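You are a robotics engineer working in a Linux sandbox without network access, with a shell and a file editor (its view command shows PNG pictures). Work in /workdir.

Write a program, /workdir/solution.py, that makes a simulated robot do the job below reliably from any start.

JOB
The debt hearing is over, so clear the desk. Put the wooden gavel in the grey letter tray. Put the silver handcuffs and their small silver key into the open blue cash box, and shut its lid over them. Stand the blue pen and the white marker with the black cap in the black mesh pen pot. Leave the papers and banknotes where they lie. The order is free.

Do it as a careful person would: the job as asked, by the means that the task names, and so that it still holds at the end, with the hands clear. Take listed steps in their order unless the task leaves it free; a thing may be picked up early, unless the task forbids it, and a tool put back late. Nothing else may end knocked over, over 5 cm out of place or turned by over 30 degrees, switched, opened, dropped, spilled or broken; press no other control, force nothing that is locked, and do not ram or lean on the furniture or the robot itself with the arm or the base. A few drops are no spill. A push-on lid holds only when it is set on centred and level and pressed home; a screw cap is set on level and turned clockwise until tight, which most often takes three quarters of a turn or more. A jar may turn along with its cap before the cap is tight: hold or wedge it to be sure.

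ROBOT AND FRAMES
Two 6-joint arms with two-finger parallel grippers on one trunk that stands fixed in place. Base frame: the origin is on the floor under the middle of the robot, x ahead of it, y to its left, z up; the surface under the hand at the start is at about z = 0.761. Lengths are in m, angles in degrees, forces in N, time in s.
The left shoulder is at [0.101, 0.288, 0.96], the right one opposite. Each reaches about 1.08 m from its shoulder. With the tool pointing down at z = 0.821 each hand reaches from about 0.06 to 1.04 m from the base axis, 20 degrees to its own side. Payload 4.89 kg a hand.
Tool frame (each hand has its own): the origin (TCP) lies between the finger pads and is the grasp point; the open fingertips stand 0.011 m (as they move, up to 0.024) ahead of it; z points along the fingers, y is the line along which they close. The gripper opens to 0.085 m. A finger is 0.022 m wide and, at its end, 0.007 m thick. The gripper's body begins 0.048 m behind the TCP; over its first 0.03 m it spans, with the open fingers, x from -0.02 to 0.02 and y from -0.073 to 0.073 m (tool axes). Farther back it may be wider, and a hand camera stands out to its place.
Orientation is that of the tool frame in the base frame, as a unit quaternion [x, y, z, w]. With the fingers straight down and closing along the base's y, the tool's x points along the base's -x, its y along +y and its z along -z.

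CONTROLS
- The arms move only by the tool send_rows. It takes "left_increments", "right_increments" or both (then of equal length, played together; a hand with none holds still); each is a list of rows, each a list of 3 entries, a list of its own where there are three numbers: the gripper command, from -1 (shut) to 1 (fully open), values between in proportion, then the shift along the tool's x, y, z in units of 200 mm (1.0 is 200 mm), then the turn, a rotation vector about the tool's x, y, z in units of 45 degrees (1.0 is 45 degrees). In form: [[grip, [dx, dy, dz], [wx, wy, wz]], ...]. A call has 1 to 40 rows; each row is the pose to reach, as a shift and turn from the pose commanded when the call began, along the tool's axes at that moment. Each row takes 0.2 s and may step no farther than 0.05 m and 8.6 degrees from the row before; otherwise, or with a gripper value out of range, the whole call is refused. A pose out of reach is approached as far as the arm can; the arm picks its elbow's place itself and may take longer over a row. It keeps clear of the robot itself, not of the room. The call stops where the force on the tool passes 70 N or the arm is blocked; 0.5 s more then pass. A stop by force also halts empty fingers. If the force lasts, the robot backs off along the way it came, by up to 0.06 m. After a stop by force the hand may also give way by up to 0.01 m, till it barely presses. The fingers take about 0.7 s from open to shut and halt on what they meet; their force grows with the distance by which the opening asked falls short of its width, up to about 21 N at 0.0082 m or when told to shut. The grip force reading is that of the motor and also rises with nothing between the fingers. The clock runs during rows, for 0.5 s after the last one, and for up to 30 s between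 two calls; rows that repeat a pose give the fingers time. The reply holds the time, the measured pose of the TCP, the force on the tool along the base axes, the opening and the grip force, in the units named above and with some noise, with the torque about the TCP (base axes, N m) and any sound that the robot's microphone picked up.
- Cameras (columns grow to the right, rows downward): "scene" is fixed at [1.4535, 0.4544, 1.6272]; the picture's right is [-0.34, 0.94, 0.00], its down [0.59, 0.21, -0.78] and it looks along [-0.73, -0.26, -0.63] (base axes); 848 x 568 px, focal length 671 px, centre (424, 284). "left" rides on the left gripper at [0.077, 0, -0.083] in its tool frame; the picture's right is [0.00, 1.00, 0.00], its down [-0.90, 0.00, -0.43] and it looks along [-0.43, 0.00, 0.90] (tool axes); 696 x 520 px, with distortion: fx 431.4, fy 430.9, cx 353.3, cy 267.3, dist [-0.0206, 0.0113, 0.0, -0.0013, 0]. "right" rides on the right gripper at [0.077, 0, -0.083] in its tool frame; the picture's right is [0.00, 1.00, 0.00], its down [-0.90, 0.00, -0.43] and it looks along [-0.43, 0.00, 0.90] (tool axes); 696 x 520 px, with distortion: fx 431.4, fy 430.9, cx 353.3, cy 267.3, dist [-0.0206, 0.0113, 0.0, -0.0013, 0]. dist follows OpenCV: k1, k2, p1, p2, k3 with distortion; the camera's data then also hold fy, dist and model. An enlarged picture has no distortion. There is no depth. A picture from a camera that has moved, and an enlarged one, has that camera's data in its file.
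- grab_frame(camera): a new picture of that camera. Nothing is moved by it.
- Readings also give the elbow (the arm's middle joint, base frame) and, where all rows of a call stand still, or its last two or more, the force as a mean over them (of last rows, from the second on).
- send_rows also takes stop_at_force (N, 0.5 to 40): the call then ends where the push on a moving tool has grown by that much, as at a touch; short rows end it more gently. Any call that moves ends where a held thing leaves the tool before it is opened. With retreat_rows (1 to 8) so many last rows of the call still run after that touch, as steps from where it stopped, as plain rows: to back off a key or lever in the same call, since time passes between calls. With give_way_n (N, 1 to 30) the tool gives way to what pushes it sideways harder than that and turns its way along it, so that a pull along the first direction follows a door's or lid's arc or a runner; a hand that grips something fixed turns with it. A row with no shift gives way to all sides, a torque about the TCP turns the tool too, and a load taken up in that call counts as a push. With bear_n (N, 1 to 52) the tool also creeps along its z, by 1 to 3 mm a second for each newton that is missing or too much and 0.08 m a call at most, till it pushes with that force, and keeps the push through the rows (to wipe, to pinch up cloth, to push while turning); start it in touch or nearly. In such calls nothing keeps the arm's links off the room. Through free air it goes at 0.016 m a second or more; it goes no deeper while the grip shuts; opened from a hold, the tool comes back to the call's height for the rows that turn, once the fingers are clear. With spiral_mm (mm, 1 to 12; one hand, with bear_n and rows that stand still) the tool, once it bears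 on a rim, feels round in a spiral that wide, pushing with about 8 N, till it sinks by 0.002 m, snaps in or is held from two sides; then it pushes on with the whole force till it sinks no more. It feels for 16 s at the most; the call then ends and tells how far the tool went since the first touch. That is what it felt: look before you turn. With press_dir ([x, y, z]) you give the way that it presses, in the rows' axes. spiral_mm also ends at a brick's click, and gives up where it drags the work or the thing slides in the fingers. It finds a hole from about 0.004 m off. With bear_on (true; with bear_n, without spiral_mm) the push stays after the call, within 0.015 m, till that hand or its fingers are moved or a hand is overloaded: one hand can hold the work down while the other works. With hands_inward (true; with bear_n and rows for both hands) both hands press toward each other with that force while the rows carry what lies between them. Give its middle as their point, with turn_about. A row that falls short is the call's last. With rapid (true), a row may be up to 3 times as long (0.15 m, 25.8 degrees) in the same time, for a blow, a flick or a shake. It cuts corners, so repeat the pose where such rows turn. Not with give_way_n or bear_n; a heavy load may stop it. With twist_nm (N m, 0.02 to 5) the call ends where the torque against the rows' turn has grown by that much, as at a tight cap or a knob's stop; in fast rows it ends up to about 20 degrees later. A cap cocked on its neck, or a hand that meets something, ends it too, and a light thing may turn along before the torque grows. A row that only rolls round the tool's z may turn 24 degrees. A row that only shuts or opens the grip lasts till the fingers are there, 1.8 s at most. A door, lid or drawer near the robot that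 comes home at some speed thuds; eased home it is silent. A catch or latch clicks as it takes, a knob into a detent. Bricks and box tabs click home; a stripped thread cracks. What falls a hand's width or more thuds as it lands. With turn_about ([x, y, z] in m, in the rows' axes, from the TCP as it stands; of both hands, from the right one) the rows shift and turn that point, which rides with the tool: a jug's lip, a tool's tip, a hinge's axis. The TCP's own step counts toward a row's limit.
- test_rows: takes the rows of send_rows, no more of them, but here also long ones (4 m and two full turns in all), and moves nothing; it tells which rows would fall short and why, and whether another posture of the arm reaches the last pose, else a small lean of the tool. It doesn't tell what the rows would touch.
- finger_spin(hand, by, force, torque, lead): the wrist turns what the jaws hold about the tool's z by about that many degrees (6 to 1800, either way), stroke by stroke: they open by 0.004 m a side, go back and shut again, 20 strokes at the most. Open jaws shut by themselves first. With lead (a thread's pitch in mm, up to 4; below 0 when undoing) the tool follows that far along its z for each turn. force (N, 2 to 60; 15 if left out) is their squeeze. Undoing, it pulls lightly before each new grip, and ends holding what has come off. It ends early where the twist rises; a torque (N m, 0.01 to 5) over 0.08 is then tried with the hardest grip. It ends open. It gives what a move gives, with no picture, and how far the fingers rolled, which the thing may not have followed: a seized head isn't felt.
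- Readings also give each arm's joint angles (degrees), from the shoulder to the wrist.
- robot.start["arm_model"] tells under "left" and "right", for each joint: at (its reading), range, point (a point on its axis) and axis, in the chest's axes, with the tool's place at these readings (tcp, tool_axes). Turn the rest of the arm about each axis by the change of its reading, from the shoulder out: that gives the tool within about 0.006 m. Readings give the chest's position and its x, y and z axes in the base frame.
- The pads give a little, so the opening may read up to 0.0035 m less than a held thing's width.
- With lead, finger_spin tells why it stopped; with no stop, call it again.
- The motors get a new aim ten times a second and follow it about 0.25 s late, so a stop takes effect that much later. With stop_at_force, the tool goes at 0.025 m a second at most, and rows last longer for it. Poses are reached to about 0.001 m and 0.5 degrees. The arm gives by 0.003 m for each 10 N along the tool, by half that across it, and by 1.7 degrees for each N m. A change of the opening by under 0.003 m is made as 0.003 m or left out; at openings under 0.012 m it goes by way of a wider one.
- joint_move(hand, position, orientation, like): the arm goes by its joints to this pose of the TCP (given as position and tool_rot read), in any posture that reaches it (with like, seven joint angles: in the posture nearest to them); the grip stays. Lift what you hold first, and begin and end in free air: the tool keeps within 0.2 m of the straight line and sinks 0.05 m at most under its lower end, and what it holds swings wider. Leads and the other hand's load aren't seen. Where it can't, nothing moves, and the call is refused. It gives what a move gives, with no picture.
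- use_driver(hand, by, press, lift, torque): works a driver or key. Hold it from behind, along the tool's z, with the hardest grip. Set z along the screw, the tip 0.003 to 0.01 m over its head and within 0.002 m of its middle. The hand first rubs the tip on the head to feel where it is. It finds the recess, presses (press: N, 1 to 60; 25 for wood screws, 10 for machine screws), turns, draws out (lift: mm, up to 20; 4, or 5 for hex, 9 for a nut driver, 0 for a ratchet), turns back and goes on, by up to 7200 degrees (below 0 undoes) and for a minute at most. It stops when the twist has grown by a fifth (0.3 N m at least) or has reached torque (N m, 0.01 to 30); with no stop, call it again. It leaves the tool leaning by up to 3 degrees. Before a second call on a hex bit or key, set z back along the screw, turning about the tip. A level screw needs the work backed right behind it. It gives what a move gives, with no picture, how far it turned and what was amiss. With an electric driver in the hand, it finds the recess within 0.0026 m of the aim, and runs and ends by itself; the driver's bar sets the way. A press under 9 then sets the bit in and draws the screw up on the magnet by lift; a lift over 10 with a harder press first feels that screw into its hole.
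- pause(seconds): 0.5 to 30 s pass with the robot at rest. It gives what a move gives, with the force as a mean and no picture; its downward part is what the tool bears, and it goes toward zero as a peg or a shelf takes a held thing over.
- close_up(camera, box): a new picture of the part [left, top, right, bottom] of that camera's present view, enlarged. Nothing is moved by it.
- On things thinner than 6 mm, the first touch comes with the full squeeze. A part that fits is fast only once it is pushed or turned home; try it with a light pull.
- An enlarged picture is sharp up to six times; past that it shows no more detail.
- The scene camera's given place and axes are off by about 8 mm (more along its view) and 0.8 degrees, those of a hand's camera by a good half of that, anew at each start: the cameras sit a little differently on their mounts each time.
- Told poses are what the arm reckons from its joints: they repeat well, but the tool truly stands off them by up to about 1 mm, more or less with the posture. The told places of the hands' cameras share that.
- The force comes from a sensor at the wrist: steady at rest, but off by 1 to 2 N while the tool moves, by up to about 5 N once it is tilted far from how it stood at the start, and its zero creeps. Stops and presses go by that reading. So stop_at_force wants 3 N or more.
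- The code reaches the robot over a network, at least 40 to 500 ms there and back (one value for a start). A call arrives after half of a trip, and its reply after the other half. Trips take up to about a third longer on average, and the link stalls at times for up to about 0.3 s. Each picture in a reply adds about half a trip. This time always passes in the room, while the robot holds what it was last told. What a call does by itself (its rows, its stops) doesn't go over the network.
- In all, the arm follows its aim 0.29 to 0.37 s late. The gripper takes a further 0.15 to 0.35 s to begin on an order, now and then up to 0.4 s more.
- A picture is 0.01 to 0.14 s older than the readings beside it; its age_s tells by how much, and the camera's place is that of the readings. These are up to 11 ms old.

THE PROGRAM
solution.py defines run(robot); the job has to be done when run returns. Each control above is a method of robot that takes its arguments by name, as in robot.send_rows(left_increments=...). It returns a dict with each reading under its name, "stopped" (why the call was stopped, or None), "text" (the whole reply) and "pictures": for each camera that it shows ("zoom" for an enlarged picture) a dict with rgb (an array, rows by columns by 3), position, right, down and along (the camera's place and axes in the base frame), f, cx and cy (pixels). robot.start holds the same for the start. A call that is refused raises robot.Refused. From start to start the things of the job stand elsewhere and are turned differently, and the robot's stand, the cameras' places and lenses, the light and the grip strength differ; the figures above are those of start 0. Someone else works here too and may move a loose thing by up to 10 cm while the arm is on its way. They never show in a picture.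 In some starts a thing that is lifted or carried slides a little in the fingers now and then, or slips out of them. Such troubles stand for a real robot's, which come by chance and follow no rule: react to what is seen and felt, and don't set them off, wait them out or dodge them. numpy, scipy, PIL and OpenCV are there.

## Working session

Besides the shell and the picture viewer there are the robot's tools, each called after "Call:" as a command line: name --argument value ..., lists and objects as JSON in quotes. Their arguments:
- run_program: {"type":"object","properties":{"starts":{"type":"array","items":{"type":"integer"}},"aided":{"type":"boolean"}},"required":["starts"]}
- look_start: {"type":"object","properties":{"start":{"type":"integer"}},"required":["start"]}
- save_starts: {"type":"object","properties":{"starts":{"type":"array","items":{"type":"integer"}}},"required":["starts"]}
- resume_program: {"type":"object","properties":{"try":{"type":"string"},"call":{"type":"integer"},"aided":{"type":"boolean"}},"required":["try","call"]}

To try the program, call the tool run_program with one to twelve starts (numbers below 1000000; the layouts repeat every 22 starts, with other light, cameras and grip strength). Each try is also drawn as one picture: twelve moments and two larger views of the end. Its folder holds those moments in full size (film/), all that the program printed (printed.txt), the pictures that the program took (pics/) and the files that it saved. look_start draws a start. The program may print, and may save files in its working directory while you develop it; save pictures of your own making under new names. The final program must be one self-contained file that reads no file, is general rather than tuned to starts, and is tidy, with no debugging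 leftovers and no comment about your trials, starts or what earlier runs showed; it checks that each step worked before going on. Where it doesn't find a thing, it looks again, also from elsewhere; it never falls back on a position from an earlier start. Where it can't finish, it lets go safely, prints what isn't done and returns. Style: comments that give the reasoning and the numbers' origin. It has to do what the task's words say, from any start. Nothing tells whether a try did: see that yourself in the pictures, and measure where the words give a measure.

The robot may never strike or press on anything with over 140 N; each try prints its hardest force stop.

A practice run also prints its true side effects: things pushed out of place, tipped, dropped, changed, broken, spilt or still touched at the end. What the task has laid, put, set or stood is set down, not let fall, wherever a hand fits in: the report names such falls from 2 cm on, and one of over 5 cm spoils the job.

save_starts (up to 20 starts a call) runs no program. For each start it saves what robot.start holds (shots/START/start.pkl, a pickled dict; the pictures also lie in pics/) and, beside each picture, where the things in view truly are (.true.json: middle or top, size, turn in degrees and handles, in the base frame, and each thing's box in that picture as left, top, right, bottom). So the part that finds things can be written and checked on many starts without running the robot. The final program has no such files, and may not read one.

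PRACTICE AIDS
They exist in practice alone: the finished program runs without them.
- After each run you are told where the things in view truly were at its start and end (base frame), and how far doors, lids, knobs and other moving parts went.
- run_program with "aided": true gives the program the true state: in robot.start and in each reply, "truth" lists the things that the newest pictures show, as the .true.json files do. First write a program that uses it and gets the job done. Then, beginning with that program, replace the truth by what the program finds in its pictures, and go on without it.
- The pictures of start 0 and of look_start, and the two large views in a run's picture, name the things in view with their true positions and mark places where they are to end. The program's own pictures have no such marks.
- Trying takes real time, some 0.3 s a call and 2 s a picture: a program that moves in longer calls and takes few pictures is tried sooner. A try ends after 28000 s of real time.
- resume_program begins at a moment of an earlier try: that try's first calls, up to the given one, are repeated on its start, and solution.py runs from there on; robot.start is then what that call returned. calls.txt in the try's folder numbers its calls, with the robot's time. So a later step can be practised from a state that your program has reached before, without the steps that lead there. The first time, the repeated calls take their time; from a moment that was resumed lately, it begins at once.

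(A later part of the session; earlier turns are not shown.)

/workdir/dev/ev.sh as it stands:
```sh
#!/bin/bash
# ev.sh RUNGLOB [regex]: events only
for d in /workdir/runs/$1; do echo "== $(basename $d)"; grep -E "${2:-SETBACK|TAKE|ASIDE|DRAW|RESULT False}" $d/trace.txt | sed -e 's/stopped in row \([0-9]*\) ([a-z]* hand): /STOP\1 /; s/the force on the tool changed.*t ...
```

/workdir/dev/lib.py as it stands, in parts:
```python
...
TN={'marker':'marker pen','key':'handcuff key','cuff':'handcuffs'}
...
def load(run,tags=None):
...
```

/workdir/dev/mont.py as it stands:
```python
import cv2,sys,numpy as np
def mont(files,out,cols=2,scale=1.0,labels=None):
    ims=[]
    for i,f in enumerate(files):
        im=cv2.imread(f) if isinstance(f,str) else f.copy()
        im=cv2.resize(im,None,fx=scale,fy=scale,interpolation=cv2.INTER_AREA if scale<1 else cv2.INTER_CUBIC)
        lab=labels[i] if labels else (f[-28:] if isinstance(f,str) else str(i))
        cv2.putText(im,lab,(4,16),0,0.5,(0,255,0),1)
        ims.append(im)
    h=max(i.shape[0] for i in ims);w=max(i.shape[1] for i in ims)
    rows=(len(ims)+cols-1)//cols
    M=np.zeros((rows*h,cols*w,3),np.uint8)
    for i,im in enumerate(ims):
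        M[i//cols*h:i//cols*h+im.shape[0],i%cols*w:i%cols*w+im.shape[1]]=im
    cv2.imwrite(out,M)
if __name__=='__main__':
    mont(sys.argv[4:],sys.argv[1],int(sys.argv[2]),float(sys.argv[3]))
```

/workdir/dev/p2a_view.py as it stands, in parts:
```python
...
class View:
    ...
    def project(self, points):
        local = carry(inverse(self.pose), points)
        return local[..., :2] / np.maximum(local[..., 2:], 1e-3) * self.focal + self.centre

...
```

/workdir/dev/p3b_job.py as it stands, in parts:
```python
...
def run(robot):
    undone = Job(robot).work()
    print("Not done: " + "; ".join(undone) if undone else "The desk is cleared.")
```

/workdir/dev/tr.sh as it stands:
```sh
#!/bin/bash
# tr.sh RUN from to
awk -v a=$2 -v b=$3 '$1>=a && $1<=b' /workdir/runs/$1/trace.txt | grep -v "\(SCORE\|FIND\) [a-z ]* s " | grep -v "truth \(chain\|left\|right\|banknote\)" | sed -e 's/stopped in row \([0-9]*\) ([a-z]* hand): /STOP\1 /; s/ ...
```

```bash
cd /workdir/dev && cat > t_at.py <<'E'
from lib import *
# t_at.py size cols RUN:name:lo:hi[:max] ...  crops of the hand views in which the thing is well in view
ims=[];lab=[]; size,cols=int(sys.argv[1]),int(sys.argv[2])
for a in sys.argv[3:]:
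    run,name,lo,hi,*mx=a.split(':'); k=0
    for l in load(run)[0]:
        if int(lo)<=l['n']<=int(hi) and 'view' in l and k<int((mx or [3])[0]):
            c=l['view'].project(np.array(l['truth'][TN.get(name,name)]['centre']))
            if np.abs(c-(350,210)).max()>170: continue
            k+=1; ims.append(cv2.getRectSubPix(l['view'].rgb[...,::-1].copy(),(size,size),tuple(map(float,c)))); lab.append(run[-4:]+' %s %d'%(name,l['n']))
mont(ims,'/workdir/dev/m1.png',cols,min(1,1500/cols/size),lab)
E
python t_at.py 420 6 '020*1029:key:350:366:2' '020*1031:marker:612:620:2' '020*1031:marker:672:680:2' '020*1031:pen:775:800:3' '020*1031:pen:1340:1350:1' '020*1021:handcuffs:212:345:4' '020*1019:gavel:62:130:3' '020*1024:gavel:62:130:2' '020*1029:gavel:62:82:3' '020*1031:gavel:62:130:2'; ./ev.sh '020*1029' 'FIND key|truth handcuff key' 130 | sed -n 3,7p; ./tr.sh 020_start1031 620 680 | grep -E "truth|DRAW|STOP|FIND marker"; grep "truth pen \[" ../runs/020_start1031/trace.txt
```

```text
335 key FIND key r 2 (0.261 0.118 y-143 s1.42 f0) (0.262 0.106 y160 s0.88 f0) true [0.261 0.118 0.753] -143.0 0.1s
348 key   truth handcuff key [0.26 0.118 0.799] -144.0 0 
349 key   truth handcuff key [0.351 0.388 0.81] -152.0 1 
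350 key   truth handcuff key [0.347 0.411 0.753] -105.0 178 
358 key FIND key l 2 (0.346 0.411 y-103 s1.30 f0) (0.335 0.409 y-50 s0.84 f0) true [0.347 0.411 0.753] -105.0 0.1s
620 marker FIND marker r 3 (0.549 0.113 y26 s1.28 f0) (0.514 0.097 y-154 s0.96 f0) true [0.551 0.112 0.764] 26.0 0.2s
620 marker DRAW
626 marker l t1235 [0.5792 0.1204 0.7993] w 0.0 F [0.2 -0.9 1.1] 4.0 STOP18 touch 
627 marker   truth marker pen [0.548 0.117 0.765] 26.0 18 
640 marker FIND marker l 2 (0.547 0.117 y27 s1.28 f0) (0.513 0.102 y-153 s0.99 f0) true [0.548 0.117 0.765] 26.0 0.2s
643 marker FIND marker l 3 (0.547 0.117 y27 s1.29 f0) (0.513 0.101 y-154 s0.99 f0) true [0.548 0.117 0.765] 26.0 0.2s
643 marker DRAW
646 marker l t1270 [0.5803 0.1255 0.7993] w 0.0 F [1.2 0.1 0.9] 4.0 STOP17 touch 
647 marker   truth marker pen [0.551 0.112 0.764] 27.0 54 
660 marker FIND marker l 2 (0.549 0.113 y27 s1.24 f0) (0.514 0.096 y-155 s0.98 f0) true [0.551 0.112 0.764] 27.0 0.2s
660 marker DRAW
663 marker l t1302 [0.5791 0.1206 0.7991] w 0.0 F [0.4 -1.1 1.3] 4.0 STOP18 touch 
664 marker   truth marker pen [0.538 0.134 0.766] 28.0 108 
677 marker FIND marker l 2 (0.537 0.133 y29 s1.24 f0) (0.503 0.114 y-153 s0.99 f0) true [0.538 0.134 0.766] 28.0 0.2s
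680 marker FIND marker l 3 (0.537 0.132 y29 s1.20 f0) (0.503 0.114 y-153 s0.97 f0) true [0.538 0.134 0.766] 28.0 0.2s
680 marker DRAW
770 pen   truth pen [0.8, -0.3, 0.806] 6.0 1 
771 pen   truth pen [0.413, 0.056, 0.95] 123.0 65 
772 pen   truth pen [0.356, 0.051, 0.957] 143.0 69 
773 pen   truth pen [0.127, 0.118, 0.051] 115.0 41 
```

View /workdir/dev/m1.png

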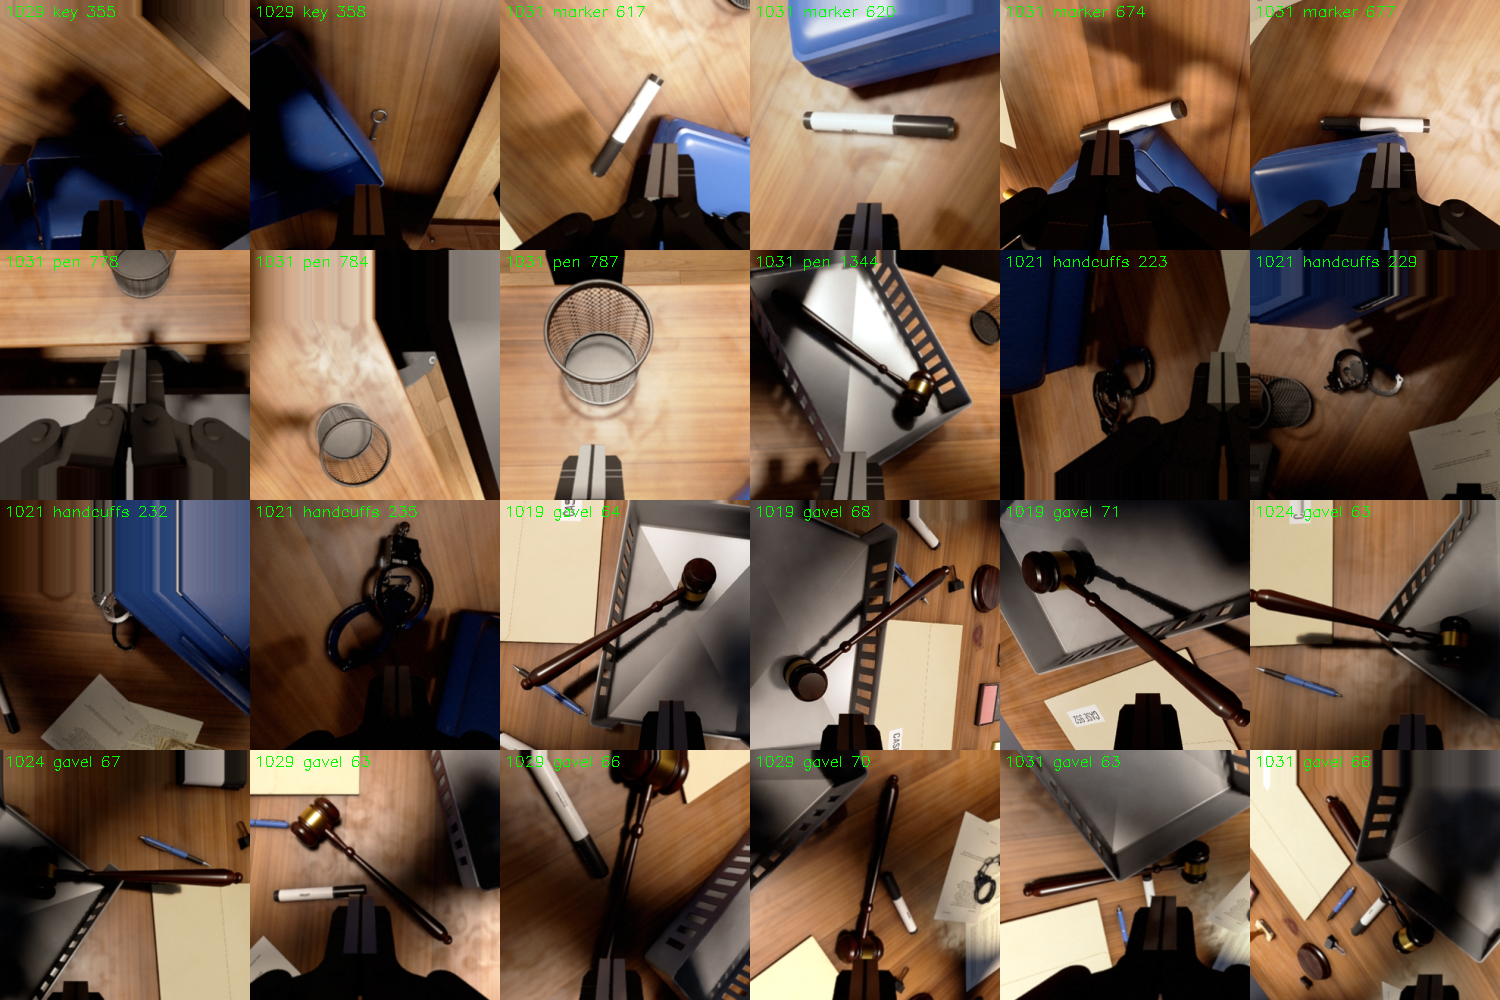

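```bash
cd /workdir/dev && ls && cat mk.sh && wc -l p*.py && cat p1_arm.py
```

```text
cuffs_ortho.png
dry0.txt
dry1.txt
ed.py
ev.sh
explore1.py
lib.py
m1.png
m2.png
m3.png
mk.sh
mont.py
old
p1_arm.py
p2a_view.py
p2b_find.py
p3a_handling.py
p3b_job.py
show.py
showlog.py
t_at.py
t_cal.py
t_crop.py
t_dbg.py
t_dry.py
t_find.py
t_inbox.py
t_key.py
t_key2.py
t_lid.py
t_moved.py
t_ortho.py
t_patch.py
t_plan.py
t_pot.py
t_stand.py
t_stand2.py
t_take.py
t_why.py
table.py
tr.sh
x2.py
x3.py
x4.py
x5.py
x6.py
x7.py
x8.py
x9.py
x_aided.py
x_common.py
x_spy.py
#!/bin/bash
# mk.sh [extra files]: build solution.py
cd /workdir/dev; cat p1_arm.py p2a_view.py p2b_find.py p3a_handling.py p3b_job.py "$@" > ../solution.py; python -m py_compile ../solution.py; wc -l ../solution.py
  382 p1_arm.py
  166 p2a_view.py
  364 p2b_find.py
  177 p3a_handling.py
  640 p3b_job.py
 1729 total
import collections
import contextlib
import itertools

import cv2
import numpy as np
from scipy import ndimage, optimize
from scipy.spatial.distance import cdist
from scipy.spatial.transform import Rotation

X, Y, Z = np.eye(3)
SIDE = {"left": 1, "right": -1}
OTHER = {"left": "right", "right": "left"}
DESK_LOW, DESK_HIGH = (0.17, -0.95), (1.2, 0.85)  # corners of the part of the desk within reach


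class Setback(Exception):
    """A step did not work out; the message says what was seen or felt."""


class NoWay(Setback):
    """No clear way was found for the arm, so it has not moved."""


# ---------------------------------------------------------------------------
# Poses: 4 x 4 matrices; lengths in m, angles in degrees
# ---------------------------------------------------------------------------

def unit(v):
    v = np.asarray(v, float)
    return v / np.maximum(np.linalg.norm(v, axis=-1, keepdims=True), 1e-12)


def frame(axes, origin):
    pose = np.eye(4)
    pose[:3, :3], pose[:3, 3] = axes, origin
    return pose


def shift(x=0.0, y=0.0, z=0.0):
    return frame(np.eye(3), (x, y, z))


def turn(axis, degrees):
    return frame(cv2.Rodrigues(unit(axis) * np.radians(degrees))[0], 0.0)


def inverse(pose):
    return frame(pose[:3, :3].T, -pose[:3, :3].T @ pose[:3, 3])


def carry(pose, points):
    """Points given in the frame `pose`, as seen from outside it."""
    return np.asarray(points, float) @ pose[:3, :3].T + pose[:3, 3]


def heading(v):
    return float(np.degrees(np.arctan2(v[1], v[0])))


def wrap(degrees, period=360.0):
    return (degrees + period / 2) % period - period / 2


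def apart(a, b):
    """Distance and angle between two poses."""
    cosine = (np.trace(a[:3, :3].T @ b[:3, :3]) - 1) / 2
    return np.linalg.norm(a[:3, 3] - b[:3, 3]), np.degrees(np.arccos(np.clip(cosine, -1, 1)))


def blend(a, b, share):
    step = Rotation.from_matrix(a[:3, :3].T @ b[:3, :3]).as_rotvec() * share
    return frame(a[:3, :3] @ cv2.Rodrigues(step)[0], a[:3, 3] + share * (b[:3, 3] - a[:3, 3]))


def lean_of(pose):
    """How far the fingers point away from straight down."""
    return np.degrees(np.arccos(np.clip(-pose[..., 2, 2], -1, 1)))


DOWN = turn(Y, 180)  # fingers down, closing along y, camera on the -x side


# ---------------------------------------------------------------------------
# Arm and hand model
# ---------------------------------------------------------------------------

# Link lengths and the sideways offset of the wrist, worked out from the joint
# axes in robot.start["arm_model"]. The two arms mirror each other.
SHOULDER = np.array([0.06, 0.42, 0.96])
UPPER_ARM, FOREARM, WRIST_OFFSET, WRIST_LINK, WRIST_TO_TCP = 0.425, 0.392, 0.134, 0.100, 0.242
FULL_OPENING = 0.085
# Camera on the hand, from the data sheet; its axes are picture right, down, along.
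CAMERA = shift(0.077, 0, -0.083) @ turn(Y, -25.5) @ turn(Z, 90)


def shoulder(hand):
    return SHOULDER * (1, SIDE[hand], 1)


def tip_reach(opening):
    """How far the fingertips stand ahead of the TCP. They swing on an arc whose
    0.057 m radius gives the data sheet's 0.011 m when open and 0.024 m when shut."""
    return np.sqrt(0.057 ** 2 - (opening / 2 - 0.0055) ** 2) - 0.0325


def posture(hand, poses):
    """Inverse kinematics for the elbow-up posture that the arms start in.

    Gives for each pose the angles (swing, shoulder, elbow, pitch of the wrist
    link, sideways bend, roll), whether they are comfortably within the joints'
    ranges, and balls (x, y, z, radius) that cover the arm.
    """
    poses = np.reshape(poses, (-1, 4, 4))
    side, base = SIDE[hand], shoulder(hand)
    tool_x, tool_z = poses[:, :3, 0], poses[:, :3, 2]
    wrist = poses[:, :3, 3] - WRIST_TO_TCP * tool_z - base
    spread = np.maximum(np.hypot(wrist[:, 0], wrist[:, 1]), WRIST_OFFSET)
    swing = np.arctan2(wrist[:, 1], wrist[:, 0]) + side * np.arcsin(WRIST_OFFSET / spread)
    out = np.stack([np.cos(swing), np.sin(swing), 0 * swing], 1)
    across = np.cross(Z, out)
    link = unit(np.cross(tool_z, across))
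    pitch = wrap(np.degrees(np.arctan2((link * out).sum(1), link[:, 2])) - 90) + 90
    bend = np.degrees(np.arcsin(np.clip((tool_z * across).sum(1), -1, 1)))
    roll = np.degrees(np.arctan2((np.cross(tool_x, link) * tool_z).sum(1), -(link * tool_x).sum(1)))
    knuckle = wrist - WRIST_LINK * link
    far, high = (knuckle * out).sum(1), knuckle[:, 2]
    cosine = (far ** 2 + high ** 2 - UPPER_ARM ** 2 - FOREARM ** 2) / (2 * UPPER_ARM * FOREARM)
    fold = np.arccos(np.clip(cosine, -1, 1))
    tip = np.arctan2(far, high) - np.arctan2(FOREARM * np.sin(fold), UPPER_ARM + FOREARM * np.cos(fold))
    angles = np.stack([*np.degrees([swing, tip, fold]), pitch, bend, roll], 1)

    # Besides the joints' ends, these bounds keep off the stretched elbow and the
    # straight wrist (both singular) and keep the hand from folding onto the forearm.
    first_wrist_joint = 90 + angles[:, 1] + angles[:, 2] - pitch
    good = ((angles[:, 2] > 14) & (angles[:, 2] < 156) & (angles[:, 1] > -50) & (spread > 0.2)
            & (np.abs(bend) < 62) & (np.abs(roll) < 171) & (np.abs(angles[:, 0]) < 100)
            & (first_wrist_joint > -30) & (first_wrist_joint < 188))

    elbow = UPPER_ARM * (np.sin(tip)[:, None] * out + np.cos(tip)[:, None] * Z)
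    inward = -side * WRIST_OFFSET * across
    links = [(inward, inward, 1, 0.08),  # the shoulder's housing, which swings out over the desk
             (inward + 0.2 * elbow, inward + elbow, 6, 0.07),
             (elbow, knuckle - inward, 8, 0.052),
             (knuckle - 1.2 * inward, knuckle, 4, 0.052),
             (knuckle - 0.025 * link, wrist, 3, 0.052),
             (wrist - 0.025 * tool_z, wrist + 0.09 * tool_z, 4, 0.05)]
    balls = [np.c_[base + a + share * (b - a), np.full(len(poses), radius)]
             for a, b, count, radius in links for share in np.linspace(0, 1, count)]
    return angles, good, np.stack(balls, 1)


def tool_axes(angles):
    swing, _, _, pitch, bend, roll = angles
    return (turn(Z, swing) @ turn(Y, pitch - 90) @ turn(X, bend) @ DOWN @ turn(Z, roll))[:3, :3]


def hand_balls(opening):
    """Balls in the tool frame that cover fingers, knuckles, body and camera."""
    half, tip = opening / 2, tip_reach(opening)
    balls = [(0, 0, -0.07, 0.026), (0, 0, -0.112, 0.042),
             (0.05, 0, -0.105, 0.022), (0.082, 0, -0.094, 0.03), (-0.048, 0, -0.105, 0.026)]
    for side in (-1, 1):
        balls += [(-0.006, side * (half + 0.0035), tip - 0.005, 0.007),
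                  (0.006, side * (half + 0.0035), tip - 0.005, 0.007),
                  (0, side * (half + 0.004), tip - 0.018, 0.012),
                  (0, side * (half + 0.006), tip - 0.033, 0.013),
                  (0, side * (half + 0.014), tip - 0.052, 0.019),
                  (0, side * (half / 2 + 0.032), -0.066, 0.022),
                  (0, side * 0.042, -0.092, 0.024)]
    return np.array(balls)


def glide(hand, start, end):
    """Poses from start to end. The wrist swings round the shoulder, which a straight line
    might pass too closely, and its angles are blended, so that the hand turns the way that
    its joints allow."""
    first, last = posture(hand, [start, end])[0]
    wrists = [(carry(pose, -WRIST_TO_TCP * Z) - shoulder(hand)) @ (1, 1j, 0) for pose in (start, end)]
    count = int(max(apart(start, end)[0] / 0.02, np.abs(last - first).max() / 5)) + 1
    path = []
    for share in np.arange(1, count) / count:
        mix = np.array([1 - share, share])
        wrist = mix @ np.abs(wrists) * np.exp(1j * mix @ np.angle(wrists))
        axes = tool_axes(mix @ [first, last])
        x, y, _ = shoulder(hand) + (wrist.real, wrist.imag, 0) + WRIST_TO_TCP * axes[:, 2]
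        path.append(frame(axes, (x, y, mix @ [start[2, 3], end[2, 3]])))
    return path + [end]


def moved_balls(poses, balls):
    """Balls given in a moving frame, at each of its poses."""
    centres = np.einsum("nij,kj->nki", poses[:, :3, :3], balls[:, :3]) + poses[:, None, :3, 3]
    return np.dstack([centres, np.tile(balls[:, 3], (len(poses), 1))])


def clutter(x):
    """A height that clears the desk's other things: clips, calculator and sound block (2 cm)
    in the middle, stamp and note checker (9 cm) along the far side."""
    return np.interp(x, (0.9, 1.0), (0.045, 0.11))


class Room:
    """What an arm keeps clear of: the desk top, named blocks on it, and the other arm,
    which the robot does not avoid by itself."""

    def __init__(self, desk):
        self.desk = desk
        self.blocks = {}  # name: [(pose of the middle, half sizes), ...]
        self.idle_arm = None

    def set_idle_arm(self, hand, pose):
        housing = [(*shoulder(hand), 0.1), (*(shoulder(hand) - 0.11 * Z), 0.09)]
        self.idle_arm = np.vstack([housing, posture(hand, pose)[2][0],
                                   moved_balls(pose[None], hand_balls(FULL_OPENING))[0]])

    def parking(self, hand):
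        """High up and swung out to the arm's own side, as far as the open lid lets its shoulder."""
        poses = [shift(*shoulder(hand)) @ turn(Z, way * SIDE[hand]) @ shift(0.39, 0, 0.34 - way / 700) @ DOWN
                 for way in range(3, 74, 10)]
        free = np.cumprod(self.gap(posture(hand, poses[1:])[2]) > 0.03).sum()
        return poses[free if "lid" in self.blocks else 0]

    def gap(self, balls, skip=()):
        """Smallest gap to the blocks for each set of balls (the last two axes of `balls`)."""
        gaps = np.ones(balls.shape[:-1])
        for name, blocks in self.blocks.items():
            for pose, half in blocks if name not in skip else ():
                over = np.abs(carry(inverse(pose), balls[..., :3])) - half
                gaps = np.minimum(gaps, np.linalg.norm(np.maximum(over, 0), axis=-1))
        return (gaps - balls[..., 3]).min(-1)

    def clearance(self, hand, poses, opening, load=None, skip=()):
        """Free room round arm, hand and load at each pose; -1 where out of reach.
        Fingers and load are meant to come down to the desk, so it counts for neither."""
        poses = np.reshape(poses, (-1, 4, 4))
        _, good, arm = posture(hand, poses)
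        arm[..., 3] += 0.01  # the arm's covers are only estimated
        local = hand_balls(opening)
        tool = moved_balls(poses, local if load is None else np.vstack([local, load]))
        bulky = np.hstack([arm, tool[:, np.flatnonzero(local[:, 3] > 0.015)]])
        every = np.hstack([arm, tool])
        to_idle = cdist(every[..., :3].reshape(-1, 3), self.idle_arm[:, :3]) - self.idle_arm[:, 3]
        gaps = np.minimum.reduce([self.gap(arm), self.gap(tool, skip),
                                  (bulky[..., 2] - bulky[..., 3]).min(1) - self.desk,
                                  (to_idle.min(1).reshape(len(poses), -1) - every[..., 3]).min(1) - 0.02])
        return np.where(good, gaps, -1.0)

    def headroom(self, poses, opening, load=None):
        """How far hand and load are above the small things that lie about on the desk."""
        balls = moved_balls(poses, np.vstack([hand_balls(opening), *([] if load is None else load)]))
        return (balls[..., 2] - balls[..., 3] - clutter(balls[..., 0])).min(1) - self.desk

    def is_clear(self, hand, path, margin, opening, load, skip):
        """At its ends a path is as tight as they are; it has to climb out of them steeply."""
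        gaps, headroom = self.clearance(hand, path, opening, load, skip), self.headroom(path, opening, load)
        ways = cdist(path[[0, -1], :2, 3], path[:, :2, 3])
        at_ends = gaps[[0, -1], None]
        least_gaps = (np.minimum(at_ends - 0.004, 0.6 * at_ends) + 0.2 * ways).min(0).clip(-0.05, margin)
        least_headroom = (headroom[[0, -1], None] - 0.02 + ways).min(0).clip(None, 0.01)
        return (gaps >= least_gaps)[1:].all() and (headroom >= least_headroom).all()

    def overflight(self, path, load, names):
        """Length of the way on which the load, if it slipped, could land on these blocks."""
        balls = moved_balls(path, load)
        balls[..., 2] = self.desk + 0.02
        gaps = self.gap(balls, set(self.blocks) - set(names))
        return np.linalg.norm(np.diff(path[:, :3, 3], axis=0), axis=1) @ np.clip(1.5 - gaps[1:] / 0.06, 0, 1)

    def routes(self, hand, start, end, opening, load=None, skip=(), spare=()):
        """Clear ways, best first, as legs up, across and down. The middle leg may bow to either
        side. Low ways are preferred, and with a load those that pass beside the blocks named
        in `spare`, so that a slip does little harm."""
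        lowest, found = min(start[2, 3], end[2, 3]), []
        aside = np.cross(Z, end[:3, 3] - start[:3, 3])
        for margin, bow in itertools.product((0.035, 0.018), (0, -0.2, 0.2, -0.4, 0.4)):
            for height in np.arange(lowest, max(lowest, self.desk + 0.56) + 0.01, 0.02):
                up, over = raised(hand, start, height), raised(hand, end, height)
                across = glide(hand, up, over)
                shares = np.arange(1, len(across) + 1) / len(across)
                legs = [glide(hand, start, up) if up is not start else [],
                        [shift(*(aside * bow * np.sin(np.pi * share))) @ pose for share, pose in zip(shares, across)],
                        glide(hand, over, end) if over is not end else []]
                path = np.array([start, *itertools.chain(*legs)])
                if self.is_clear(hand, path, margin, opening, load, skip):
                    cost = height + abs(bow) / 3 - 20 * margin
                    if load is not None:
                        cost += 2 * self.overflight(path, load, spare)
                    found.append((cost, [leg for leg in legs if leg]))
                    break
            if found and load is None:
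                break
        return [legs for _, legs in sorted(found, key=lambda option: option[0])]


def within_reach(hand, pose):
    """The pose drawn toward the shoulder as far as reach demands."""
    inward = unit((shoulder(hand) - pose[:3, 3]) * (1, 1, 0))
    options = [shift(*(inward * pull)) @ pose for pull in np.arange(0, 0.25, 0.01)]
    return options[int(np.argmax(posture(hand, options)[1]))]


def raised(hand, pose, height):
    return pose if height <= pose[2, 3] else within_reach(hand, shift(z=height - pose[2, 3]) @ pose)


# ---------------------------------------------------------------------------
# Driving the arms
# ---------------------------------------------------------------------------

class Arms:
    """Turns lists of poses into rows and keeps the latest readings."""

    ROW_TIME, MOST_ROWS = 0.2, 40
    FAST = 0.22  # m/s; a row may step 0.05 m, that is 0.25 m/s
    METRES_PER_DEGREE = 0.05 / 8.6  # the two row limits, to weigh turns against shifts

    def __init__(self, robot):
        self.robot = robot
        self.readings = robot.start
        self.asked = {hand: self.opening(hand) for hand in SIDE}
        self.clicks = 0

    def pose(self, hand):
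        axes = Rotation.from_quat(self.readings[hand + "_tool_rot"]).as_matrix()
        return frame(axes, self.readings[hand + "_position"])

    def opening(self, hand):
        return min(self.readings[hand + "_gripper_width"], FULL_OPENING)

    def rows(self, hand, poses):
        grip = float(np.clip(2 * self.asked[hand] / FULL_OPENING - 1, -1, 1))
        rows, before = [], np.zeros(3)
        for step in inverse(self.pose(hand)) @ np.array(poses):
            vector = Rotation.from_matrix(step[:3, :3]).as_rotvec(degrees=True)
            if np.linalg.norm(vector - before) > 180:  # past a half turn, keep counting the same way
                vector -= 360 * unit(vector)
            rows.append([grip, (step[:3, 3] / 0.2).tolist(), (vector / 45).tolist()])
            before = vector
        return {hand + "_increments": rows}

    def send(self, hand, poses, **options):
        """Play one pose a row. Gives the reason if the robot stopped on the way."""
        while len(poses):
            count = len(list(itertools.takewhile(lambda pose: apart(poses[0], pose)[1] < 150,
                                                 poses[:self.MOST_ROWS])))
            self.readings = self.robot.send_rows(**self.rows(hand, poses[:count]), **options)
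            self.clicks += "click" in str(self.readings.get("heard"))
            if self.readings["stopped"]:
                return self.readings["stopped"]
            poses = poses[count:]
        return None

    def paced(self, path, speed):
        """One pose a row along the path, easing in and out so that nothing held is flung."""
        steps = [max(way, angle * self.METRES_PER_DEGREE, 1e-6)
                 for way, angle in map(apart, path, path[1:])]
        marks = np.r_[0, np.cumsum(steps)]
        ease = 3 if speed > 0.06 else 1
        count = int(marks[-1] / (speed * self.ROW_TIME)) + ease
        pace = np.minimum(np.minimum(np.arange(count), np.arange(count)[::-1]) + 1, ease)
        places = np.interp(np.cumsum(pace) / pace.sum() * marks[-1], marks, np.arange(len(path)))
        indices = np.minimum(places.astype(int), len(path) - 2)
        return [blend(path[i], path[i + 1], place - i) for i, place in zip(indices, places)]

    def follow(self, hand, legs, speed=FAST, **options):
        """Move along the legs, slowing between them because the lagging arm cuts corners."""
        poses = [self.pose(hand)]
        for leg in legs:
            poses += self.paced([poses[-1], *leg], speed)
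        return self.send(hand, poses[1:], **options)

    def reaches(self, hand, path):
        """Ask the robot, which also knows its own body, whether it can follow the path."""
        picks = np.unique(np.linspace(0, len(path) - 1, 24).astype(int))
        reply = self.robot.test_rows(**self.rows(hand, [path[i] for i in picks]))
        return "fall short" not in reply["text"]

    def grip(self, hand, opening):
        self.asked[hand] = opening
        return self.send(hand, [self.pose(hand)] * 2)
```

```bash
cd /workdir/dev && cat p3a_handling.py
```

```text
# ---------------------------------------------------------------------------
# How each thing is taken and where it is set down
# ---------------------------------------------------------------------------

HOMES = {"gavel": "letter tray", "key": "cash box", "handcuffs": "cash box", "pen": "pen pot", "marker": "pen pot"}
CONTAINERS = ("cash box", "letter tray", "pen pot")

# pose: the tool in the thing's frame. opening: the fingers' gap on the way down.
# width: what the gap reads when the thing is held.
Grip = collections.namedtuple("Grip", "pose opening width cost")
# way: the thing's poses, in the container's frame, from outside it down to where it rests.
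Berth = collections.namedtuple("Berth", "way cost")
# load: balls round the carried thing, in its own frame. laying: its way down onto the bare desk.
Handling = collections.namedtuple("Handling", "load grips berths laying", defaults=[[shift(z=0.08), np.eye(4)]])

FINGER_HALF_WIDTH = 0.011
HOVER = 0.045  # from here the camera sees the gripping place just past the fingertips
FLIPS = (0, 180)  # the camera may be on either side
LID_GAP = 0.07  # between the fingers, with 2 cm to spare on each side of the lid


def pinch(x, pitch, flip, opening=0.01):
    """A grip across a thing's length with the fingers' lowest corner on the desk at x,
    and the hand leaning toward +x by `pitch`."""
    return (shift(x) @ turn(Y, pitch) @ shift(-np.sign(pitch) * FINGER_HALF_WIDTH) @ turn(Z, flip)
            @ DOWN @ shift(z=-tip_reach(opening)))


def key_handling():
    """The fingers ride up over the thin ring and bit, and are as wide as the bare shaft is
    long, so they take the shaft with one corner only. That hold is under 2 mm deep; the key
    is therefore brought over the box's wall as low as can be."""
    grips = [Grip(pinch(x, pitch, flip), 0.02, 0.0036, abs(pitch) / 60)
             for x, pitch in ((-0.003, 22), (-0.005, 38), (-0.01, -24), (-0.008, -38)) for flip in FLIPS]
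    walls = [shift(x, -BOX_HALF[1]) @ turn(Z, 90) for x in (-0.06, 0, 0.06)]
    walls += [shift(0, -0.02) @ turn(Z, end) @ shift(-BOX_HALF[0]) for end in FLIPS]
    berths = []
    for wall, yaw in itertools.product(walls, range(0, 360, 30)):
        inside = 0.008 + max(0.021 * abs(np.cos(np.radians(yaw))), 0.012)
        steps = [(-0.05, BOX_RIM + 0.005), (inside, BOX_RIM + 0.005), (0.055, 0.025), (0.055, FLOOR)]
        berths.append(Berth([wall @ shift(x, 0, z) @ turn(Z, yaw) for x, z in steps], 0))
    return Handling(np.array([(x, 0, 0.009, 0.009) for x in (-0.012, 0.012)]), grips, berths)


def chain_arc(cuff):
    """Where the chain's upper end goes, in a cuff's frame, to raise that cuff about its far
    rim with the chain plumb. Any other way drags it, and with it the papers that it lies on."""
    return [(cuff.eye + cuff.length * (np.cos(angle) - 1), 0, CHAIN + cuff.length * np.sin(angle))
            for angle in np.radians([0, 30, 55, 75, 90])]


def cuff_grip(cuff, along, pitch, roll, flip):
    wall = (shift(*cuff.cheek[:2], 0.0125 * abs(np.sin(np.radians(roll)))) @ turn(Z, cuff.face * (along - 90))
            @ shift(cuff.cheek[2] - 0.006) @ turn(Z, 90 * cuff.face))
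    return Grip(wall @ turn(X, roll) @ pinch(0.008 * np.sign(pitch), pitch, flip), 0.022, 0.011,
                abs(along - 10) / 40 + (16 + np.hypot(pitch, roll) / 5 if pitch or roll else 0))


def cuff_handling(cuff, other):
    """One cuff is taken by its cheek, with a finger inside the ring and well away from the
    release lever. It stays level; the other one hangs below its eye and is laid down first.
    Only upright fingers grip the whole height of the cheek, so the hand leans no more than
    reach demands, and never away from the eye: that way the load twists the cuff out."""
    leans = [(0, 0), (12, 0), (22, 0), (0, -10), (0, 10), (0, -18), (0, 18), (12, -10), (12, 10)]
    grips = [cuff_grip(cuff, along, *lean, flip) for along in (-18, 10, 34) for lean in leans for flip in FLIPS]

    def laying(landing, eye, yaw):
        """The held cuff's poses from where the hanging one lands, at x = `landing`, to its rest."""
        eyes = [*carry(shift(landing + other.length - other.eye), chain_arc(other)[::-1]), (*eye, 0.03), (*eye, 0)]
        return [shift(*point) @ turn(Z, yaw) @ shift(-cuff.eye) for point in eyes]

    # Stretched out they are longer than the box, so the held cuff is folded back beside the chain.
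    berths = []
    tilts = [(X, 0), (X, 15), (X, -15), (Y, 15), (Y, -15)]  # for a hand at full stretch or close to the lid
    for end, yaw, tilt in itertools.product(FLIPS, range(-90, 91, 30), tilts):
        eye = (0.076, 0.038 * np.sin(np.radians(yaw)))
        way = [shift(0, -0.005, FLOOR + abs(tilt[1]) / 1500) @ turn(Z, end) @ pose @ turn(*tilt)
               for pose in laying(-0.07, eye, yaw)]
        above = shift(z=BOX_RIM + 0.035) @ way[0]
        berths += [Berth([shift(*outward) @ above, above, *way], abs(abs(yaw) - 70) / 120 + abs(tilt[1]) / 12)
                   for outward in (-0.13 * Y, carry(turn(Z, end), -0.1 * X))]
    load = [(0, 0, 0.034, 0.034), (cuff.eye, 0, -0.05, 0.015), (cuff.eye, 0, 0.01 - CHAIN - other.length, 0.04)]
    way = laying(-0.11, (other.length + CHAIN - 0.1, 0), 180)  # on the desk there is room to stretch them out
    return Handling(np.array(load), grips, berths, [shift(z=0.07) @ way[0], *way])


def gavel_handling(upright):
    """Taken by the sloping handle, just before or behind its bead, where it balances; the
    fingertips pass its axis by 12 mm. It lies so far out that the hand has to lean.
    Along the tray's diagonal it has 3 cm to spare on every side."""
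    slope = heading((0.1, handle_height(0, upright) - handle_height(0.1, upright)))
    rolls = [roll for roll in (0, -14, 14, -28, 28, -40, 40, -50, 50) if upright or abs(roll) < 20]
    grips = [Grip(shift(x, 0, handle_height(x, upright)) @ turn(Y, slope) @ turn(X, roll) @ turn(Y, pitch - slope)
                  @ turn(Z, flip) @ DOWN @ shift(z=(0.012 if upright else 0.007) - tip_reach(0.01)),
                  0.036, 0.012, (pitch ** 2 + 2 * roll ** 2) / 2000 + 6 * (abs(roll) > 45))
             for x, pitch in ((-0.034, -20), (-0.034, 0), (-0.071, 10), (-0.071, 25), (-0.071, 40))
             for roll in rolls for flip in FLIPS]
    berths = [Berth([shift(z=z) @ turn(Z, yaw + end) for z in (TRAY_RIM + 0.025, FLOOR)], (28 - abs(yaw)) / 20)
              for yaw in (-28, -14, 0, 14, 28) for end in FLIPS]
    handle = [(x, 0, handle_height(x, upright), 0.012) for x in np.linspace(-0.08, 0.13, 9)]
    return Handling(np.array([(GAVEL_HEAD, 0, 0.035, 0.036), *handle]), grips, berths)


def pen_handling(length, radius):
    """Taken near one end with the fingers slanting toward the other, the foot, so that the
    hand leans only moderately when the pen stands. It is set down already leaning, as it
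    will stay, and its foot passes the rim near the middle of the pot."""
    grips = [Grip(turn(Z, end) @ pinch(0.026 - length / 2, -pitch, flip), 2 * radius + 0.014, 2 * radius,
                  abs(pitch - 28) / 40) for end in FLIPS for pitch in (15, 28, 42) for flip in FLIPS]
    berths = []
    for way, lean, aside in itertools.product(range(0, 360, 30), (8, 18), (-0.02, 0, 0.02)):
        attitude = turn(Y, 90 - lean) @ shift(-length / 2, 0, -radius)
        foot = np.tan(np.radians(lean)) * (POT_RIM - FLOOR) / 2
        feet = [(0, aside / 2, POT_RIM + 0.04), (0, aside / 2, POT_RIM - 0.005),
                (foot / 3, aside, 0.7 * POT_RIM), (foot, aside, FLOOR)]
        berths.append(Berth([turn(Z, way) @ shift(*place) @ attitude for place in feet],
                            (18 - lean) / 10 + abs(aside) * 20))
    load = np.linspace((radius - length / 2, 0, radius, radius), (length / 2 - radius, 0, radius, radius), 12)
    return Handling(load, grips, berths)


# As in SHAPES, one entry for each way that a thing can lie.
HANDLING = {"gavel": [gavel_handling(upright) for upright in (True, False)],
            "key": [key_handling()],
            "handcuffs": [cuff_handling(cuff, other) for cuff, other in zip(CUFFS, CUFFS[::-1])],
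            **{name: [pen_handling(pen.length, pen.radius)] for name, pen in PENS.items()}}


def blocks_of(name, pose):
    """The room that a thing takes up, unless it is as low as the desk's other clutter."""
    def block(place, half_x, half_y, height):
        return pose @ place @ shift(z=height / 2), np.array([half_x, half_y, height / 2])

    def walls(half_x, half_y, height):
        return [wall for side in (-1, 1) for wall in (block(shift(side * half_x), 0.002, half_y, height),
                                                      block(shift(0, side * half_y), half_x, 0.002, height))]

    def lid(angle):
        return block(HINGE @ turn(X, -angle) @ shift(0, -LID_REACH / 2), BOX_HALF[0], LID_REACH / 2, LID_THICKNESS)

    if name == "cash box":
        return {name: walls(*BOX_HALF, BOX_RIM), "lid": [lid(LID_OPEN)]}
    if name == "swinging lid":
        return {"lid": [lid(angle) for angle in np.linspace(0, LID_OPEN, 8)]}
    if name == "shut lid":
        return {"lid": [block(np.eye(4), *BOX_HALF, BOX_TOP)]}
    if name == "letter tray":
        return {name: walls(*TRAY_HALF, TRAY_RIM)}
    if name == "pen pot":
        return {name: [block(turn(Z, yaw) @ shift(POT_RADIUS - 0.002), 0.002, 0.016, POT_RIM)
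                       for yaw in range(0, 360, 45)]}
    if name == "gavel":
        return {name: [block(shift(GAVEL_HEAD), 0.023, 0.033, 0.07), block(shift(0.02), 0.12, 0.01, 0.035)]}
    if name in PENS:
        length, radius = PENS[name][:2]
        return {name: [block(np.eye(4), length / 2, radius, 2 * radius)]}
    return {}


def lid_path(box, along, tilt, slant, flip):
    """Tool poses that shut the lid with the open fingers astride its front edge.

    First the hand swings with the lid. Past upright the lid sinks onto the lower finger;
    from there the hand keeps its tilt and lets it down until that finger just clears the rim,
    and then draws the finger out, so that the lid slides down it.
    """
    path = []
    for angle in np.linspace(LID_OPEN, 8, 25):
        edge = carry(box @ HINGE @ turn(X, -angle), (along, -LID_REACH, 0))
        axes = (box @ turn(X, min(90 - angle, tilt)))[:3, :3]
        # The edge's distance from the lower finger, and from that finger's tip.
        play = np.interp(angle, (60, LID_OPEN), (0, (LID_GAP - LID_THICKNESS) / 2))
        depth = np.interp(angle, (10, 60), (0.015, 0.024))
        path.append(frame(axes, edge) @ shift(0, LID_GAP / 2 - play, -depth) @ pinch(0, slant, flip, LID_GAP))
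    return [path[0] @ shift(z=-0.05), *path, shift(*(-0.03 * box[:3, 1])) @ path[-1]]
```

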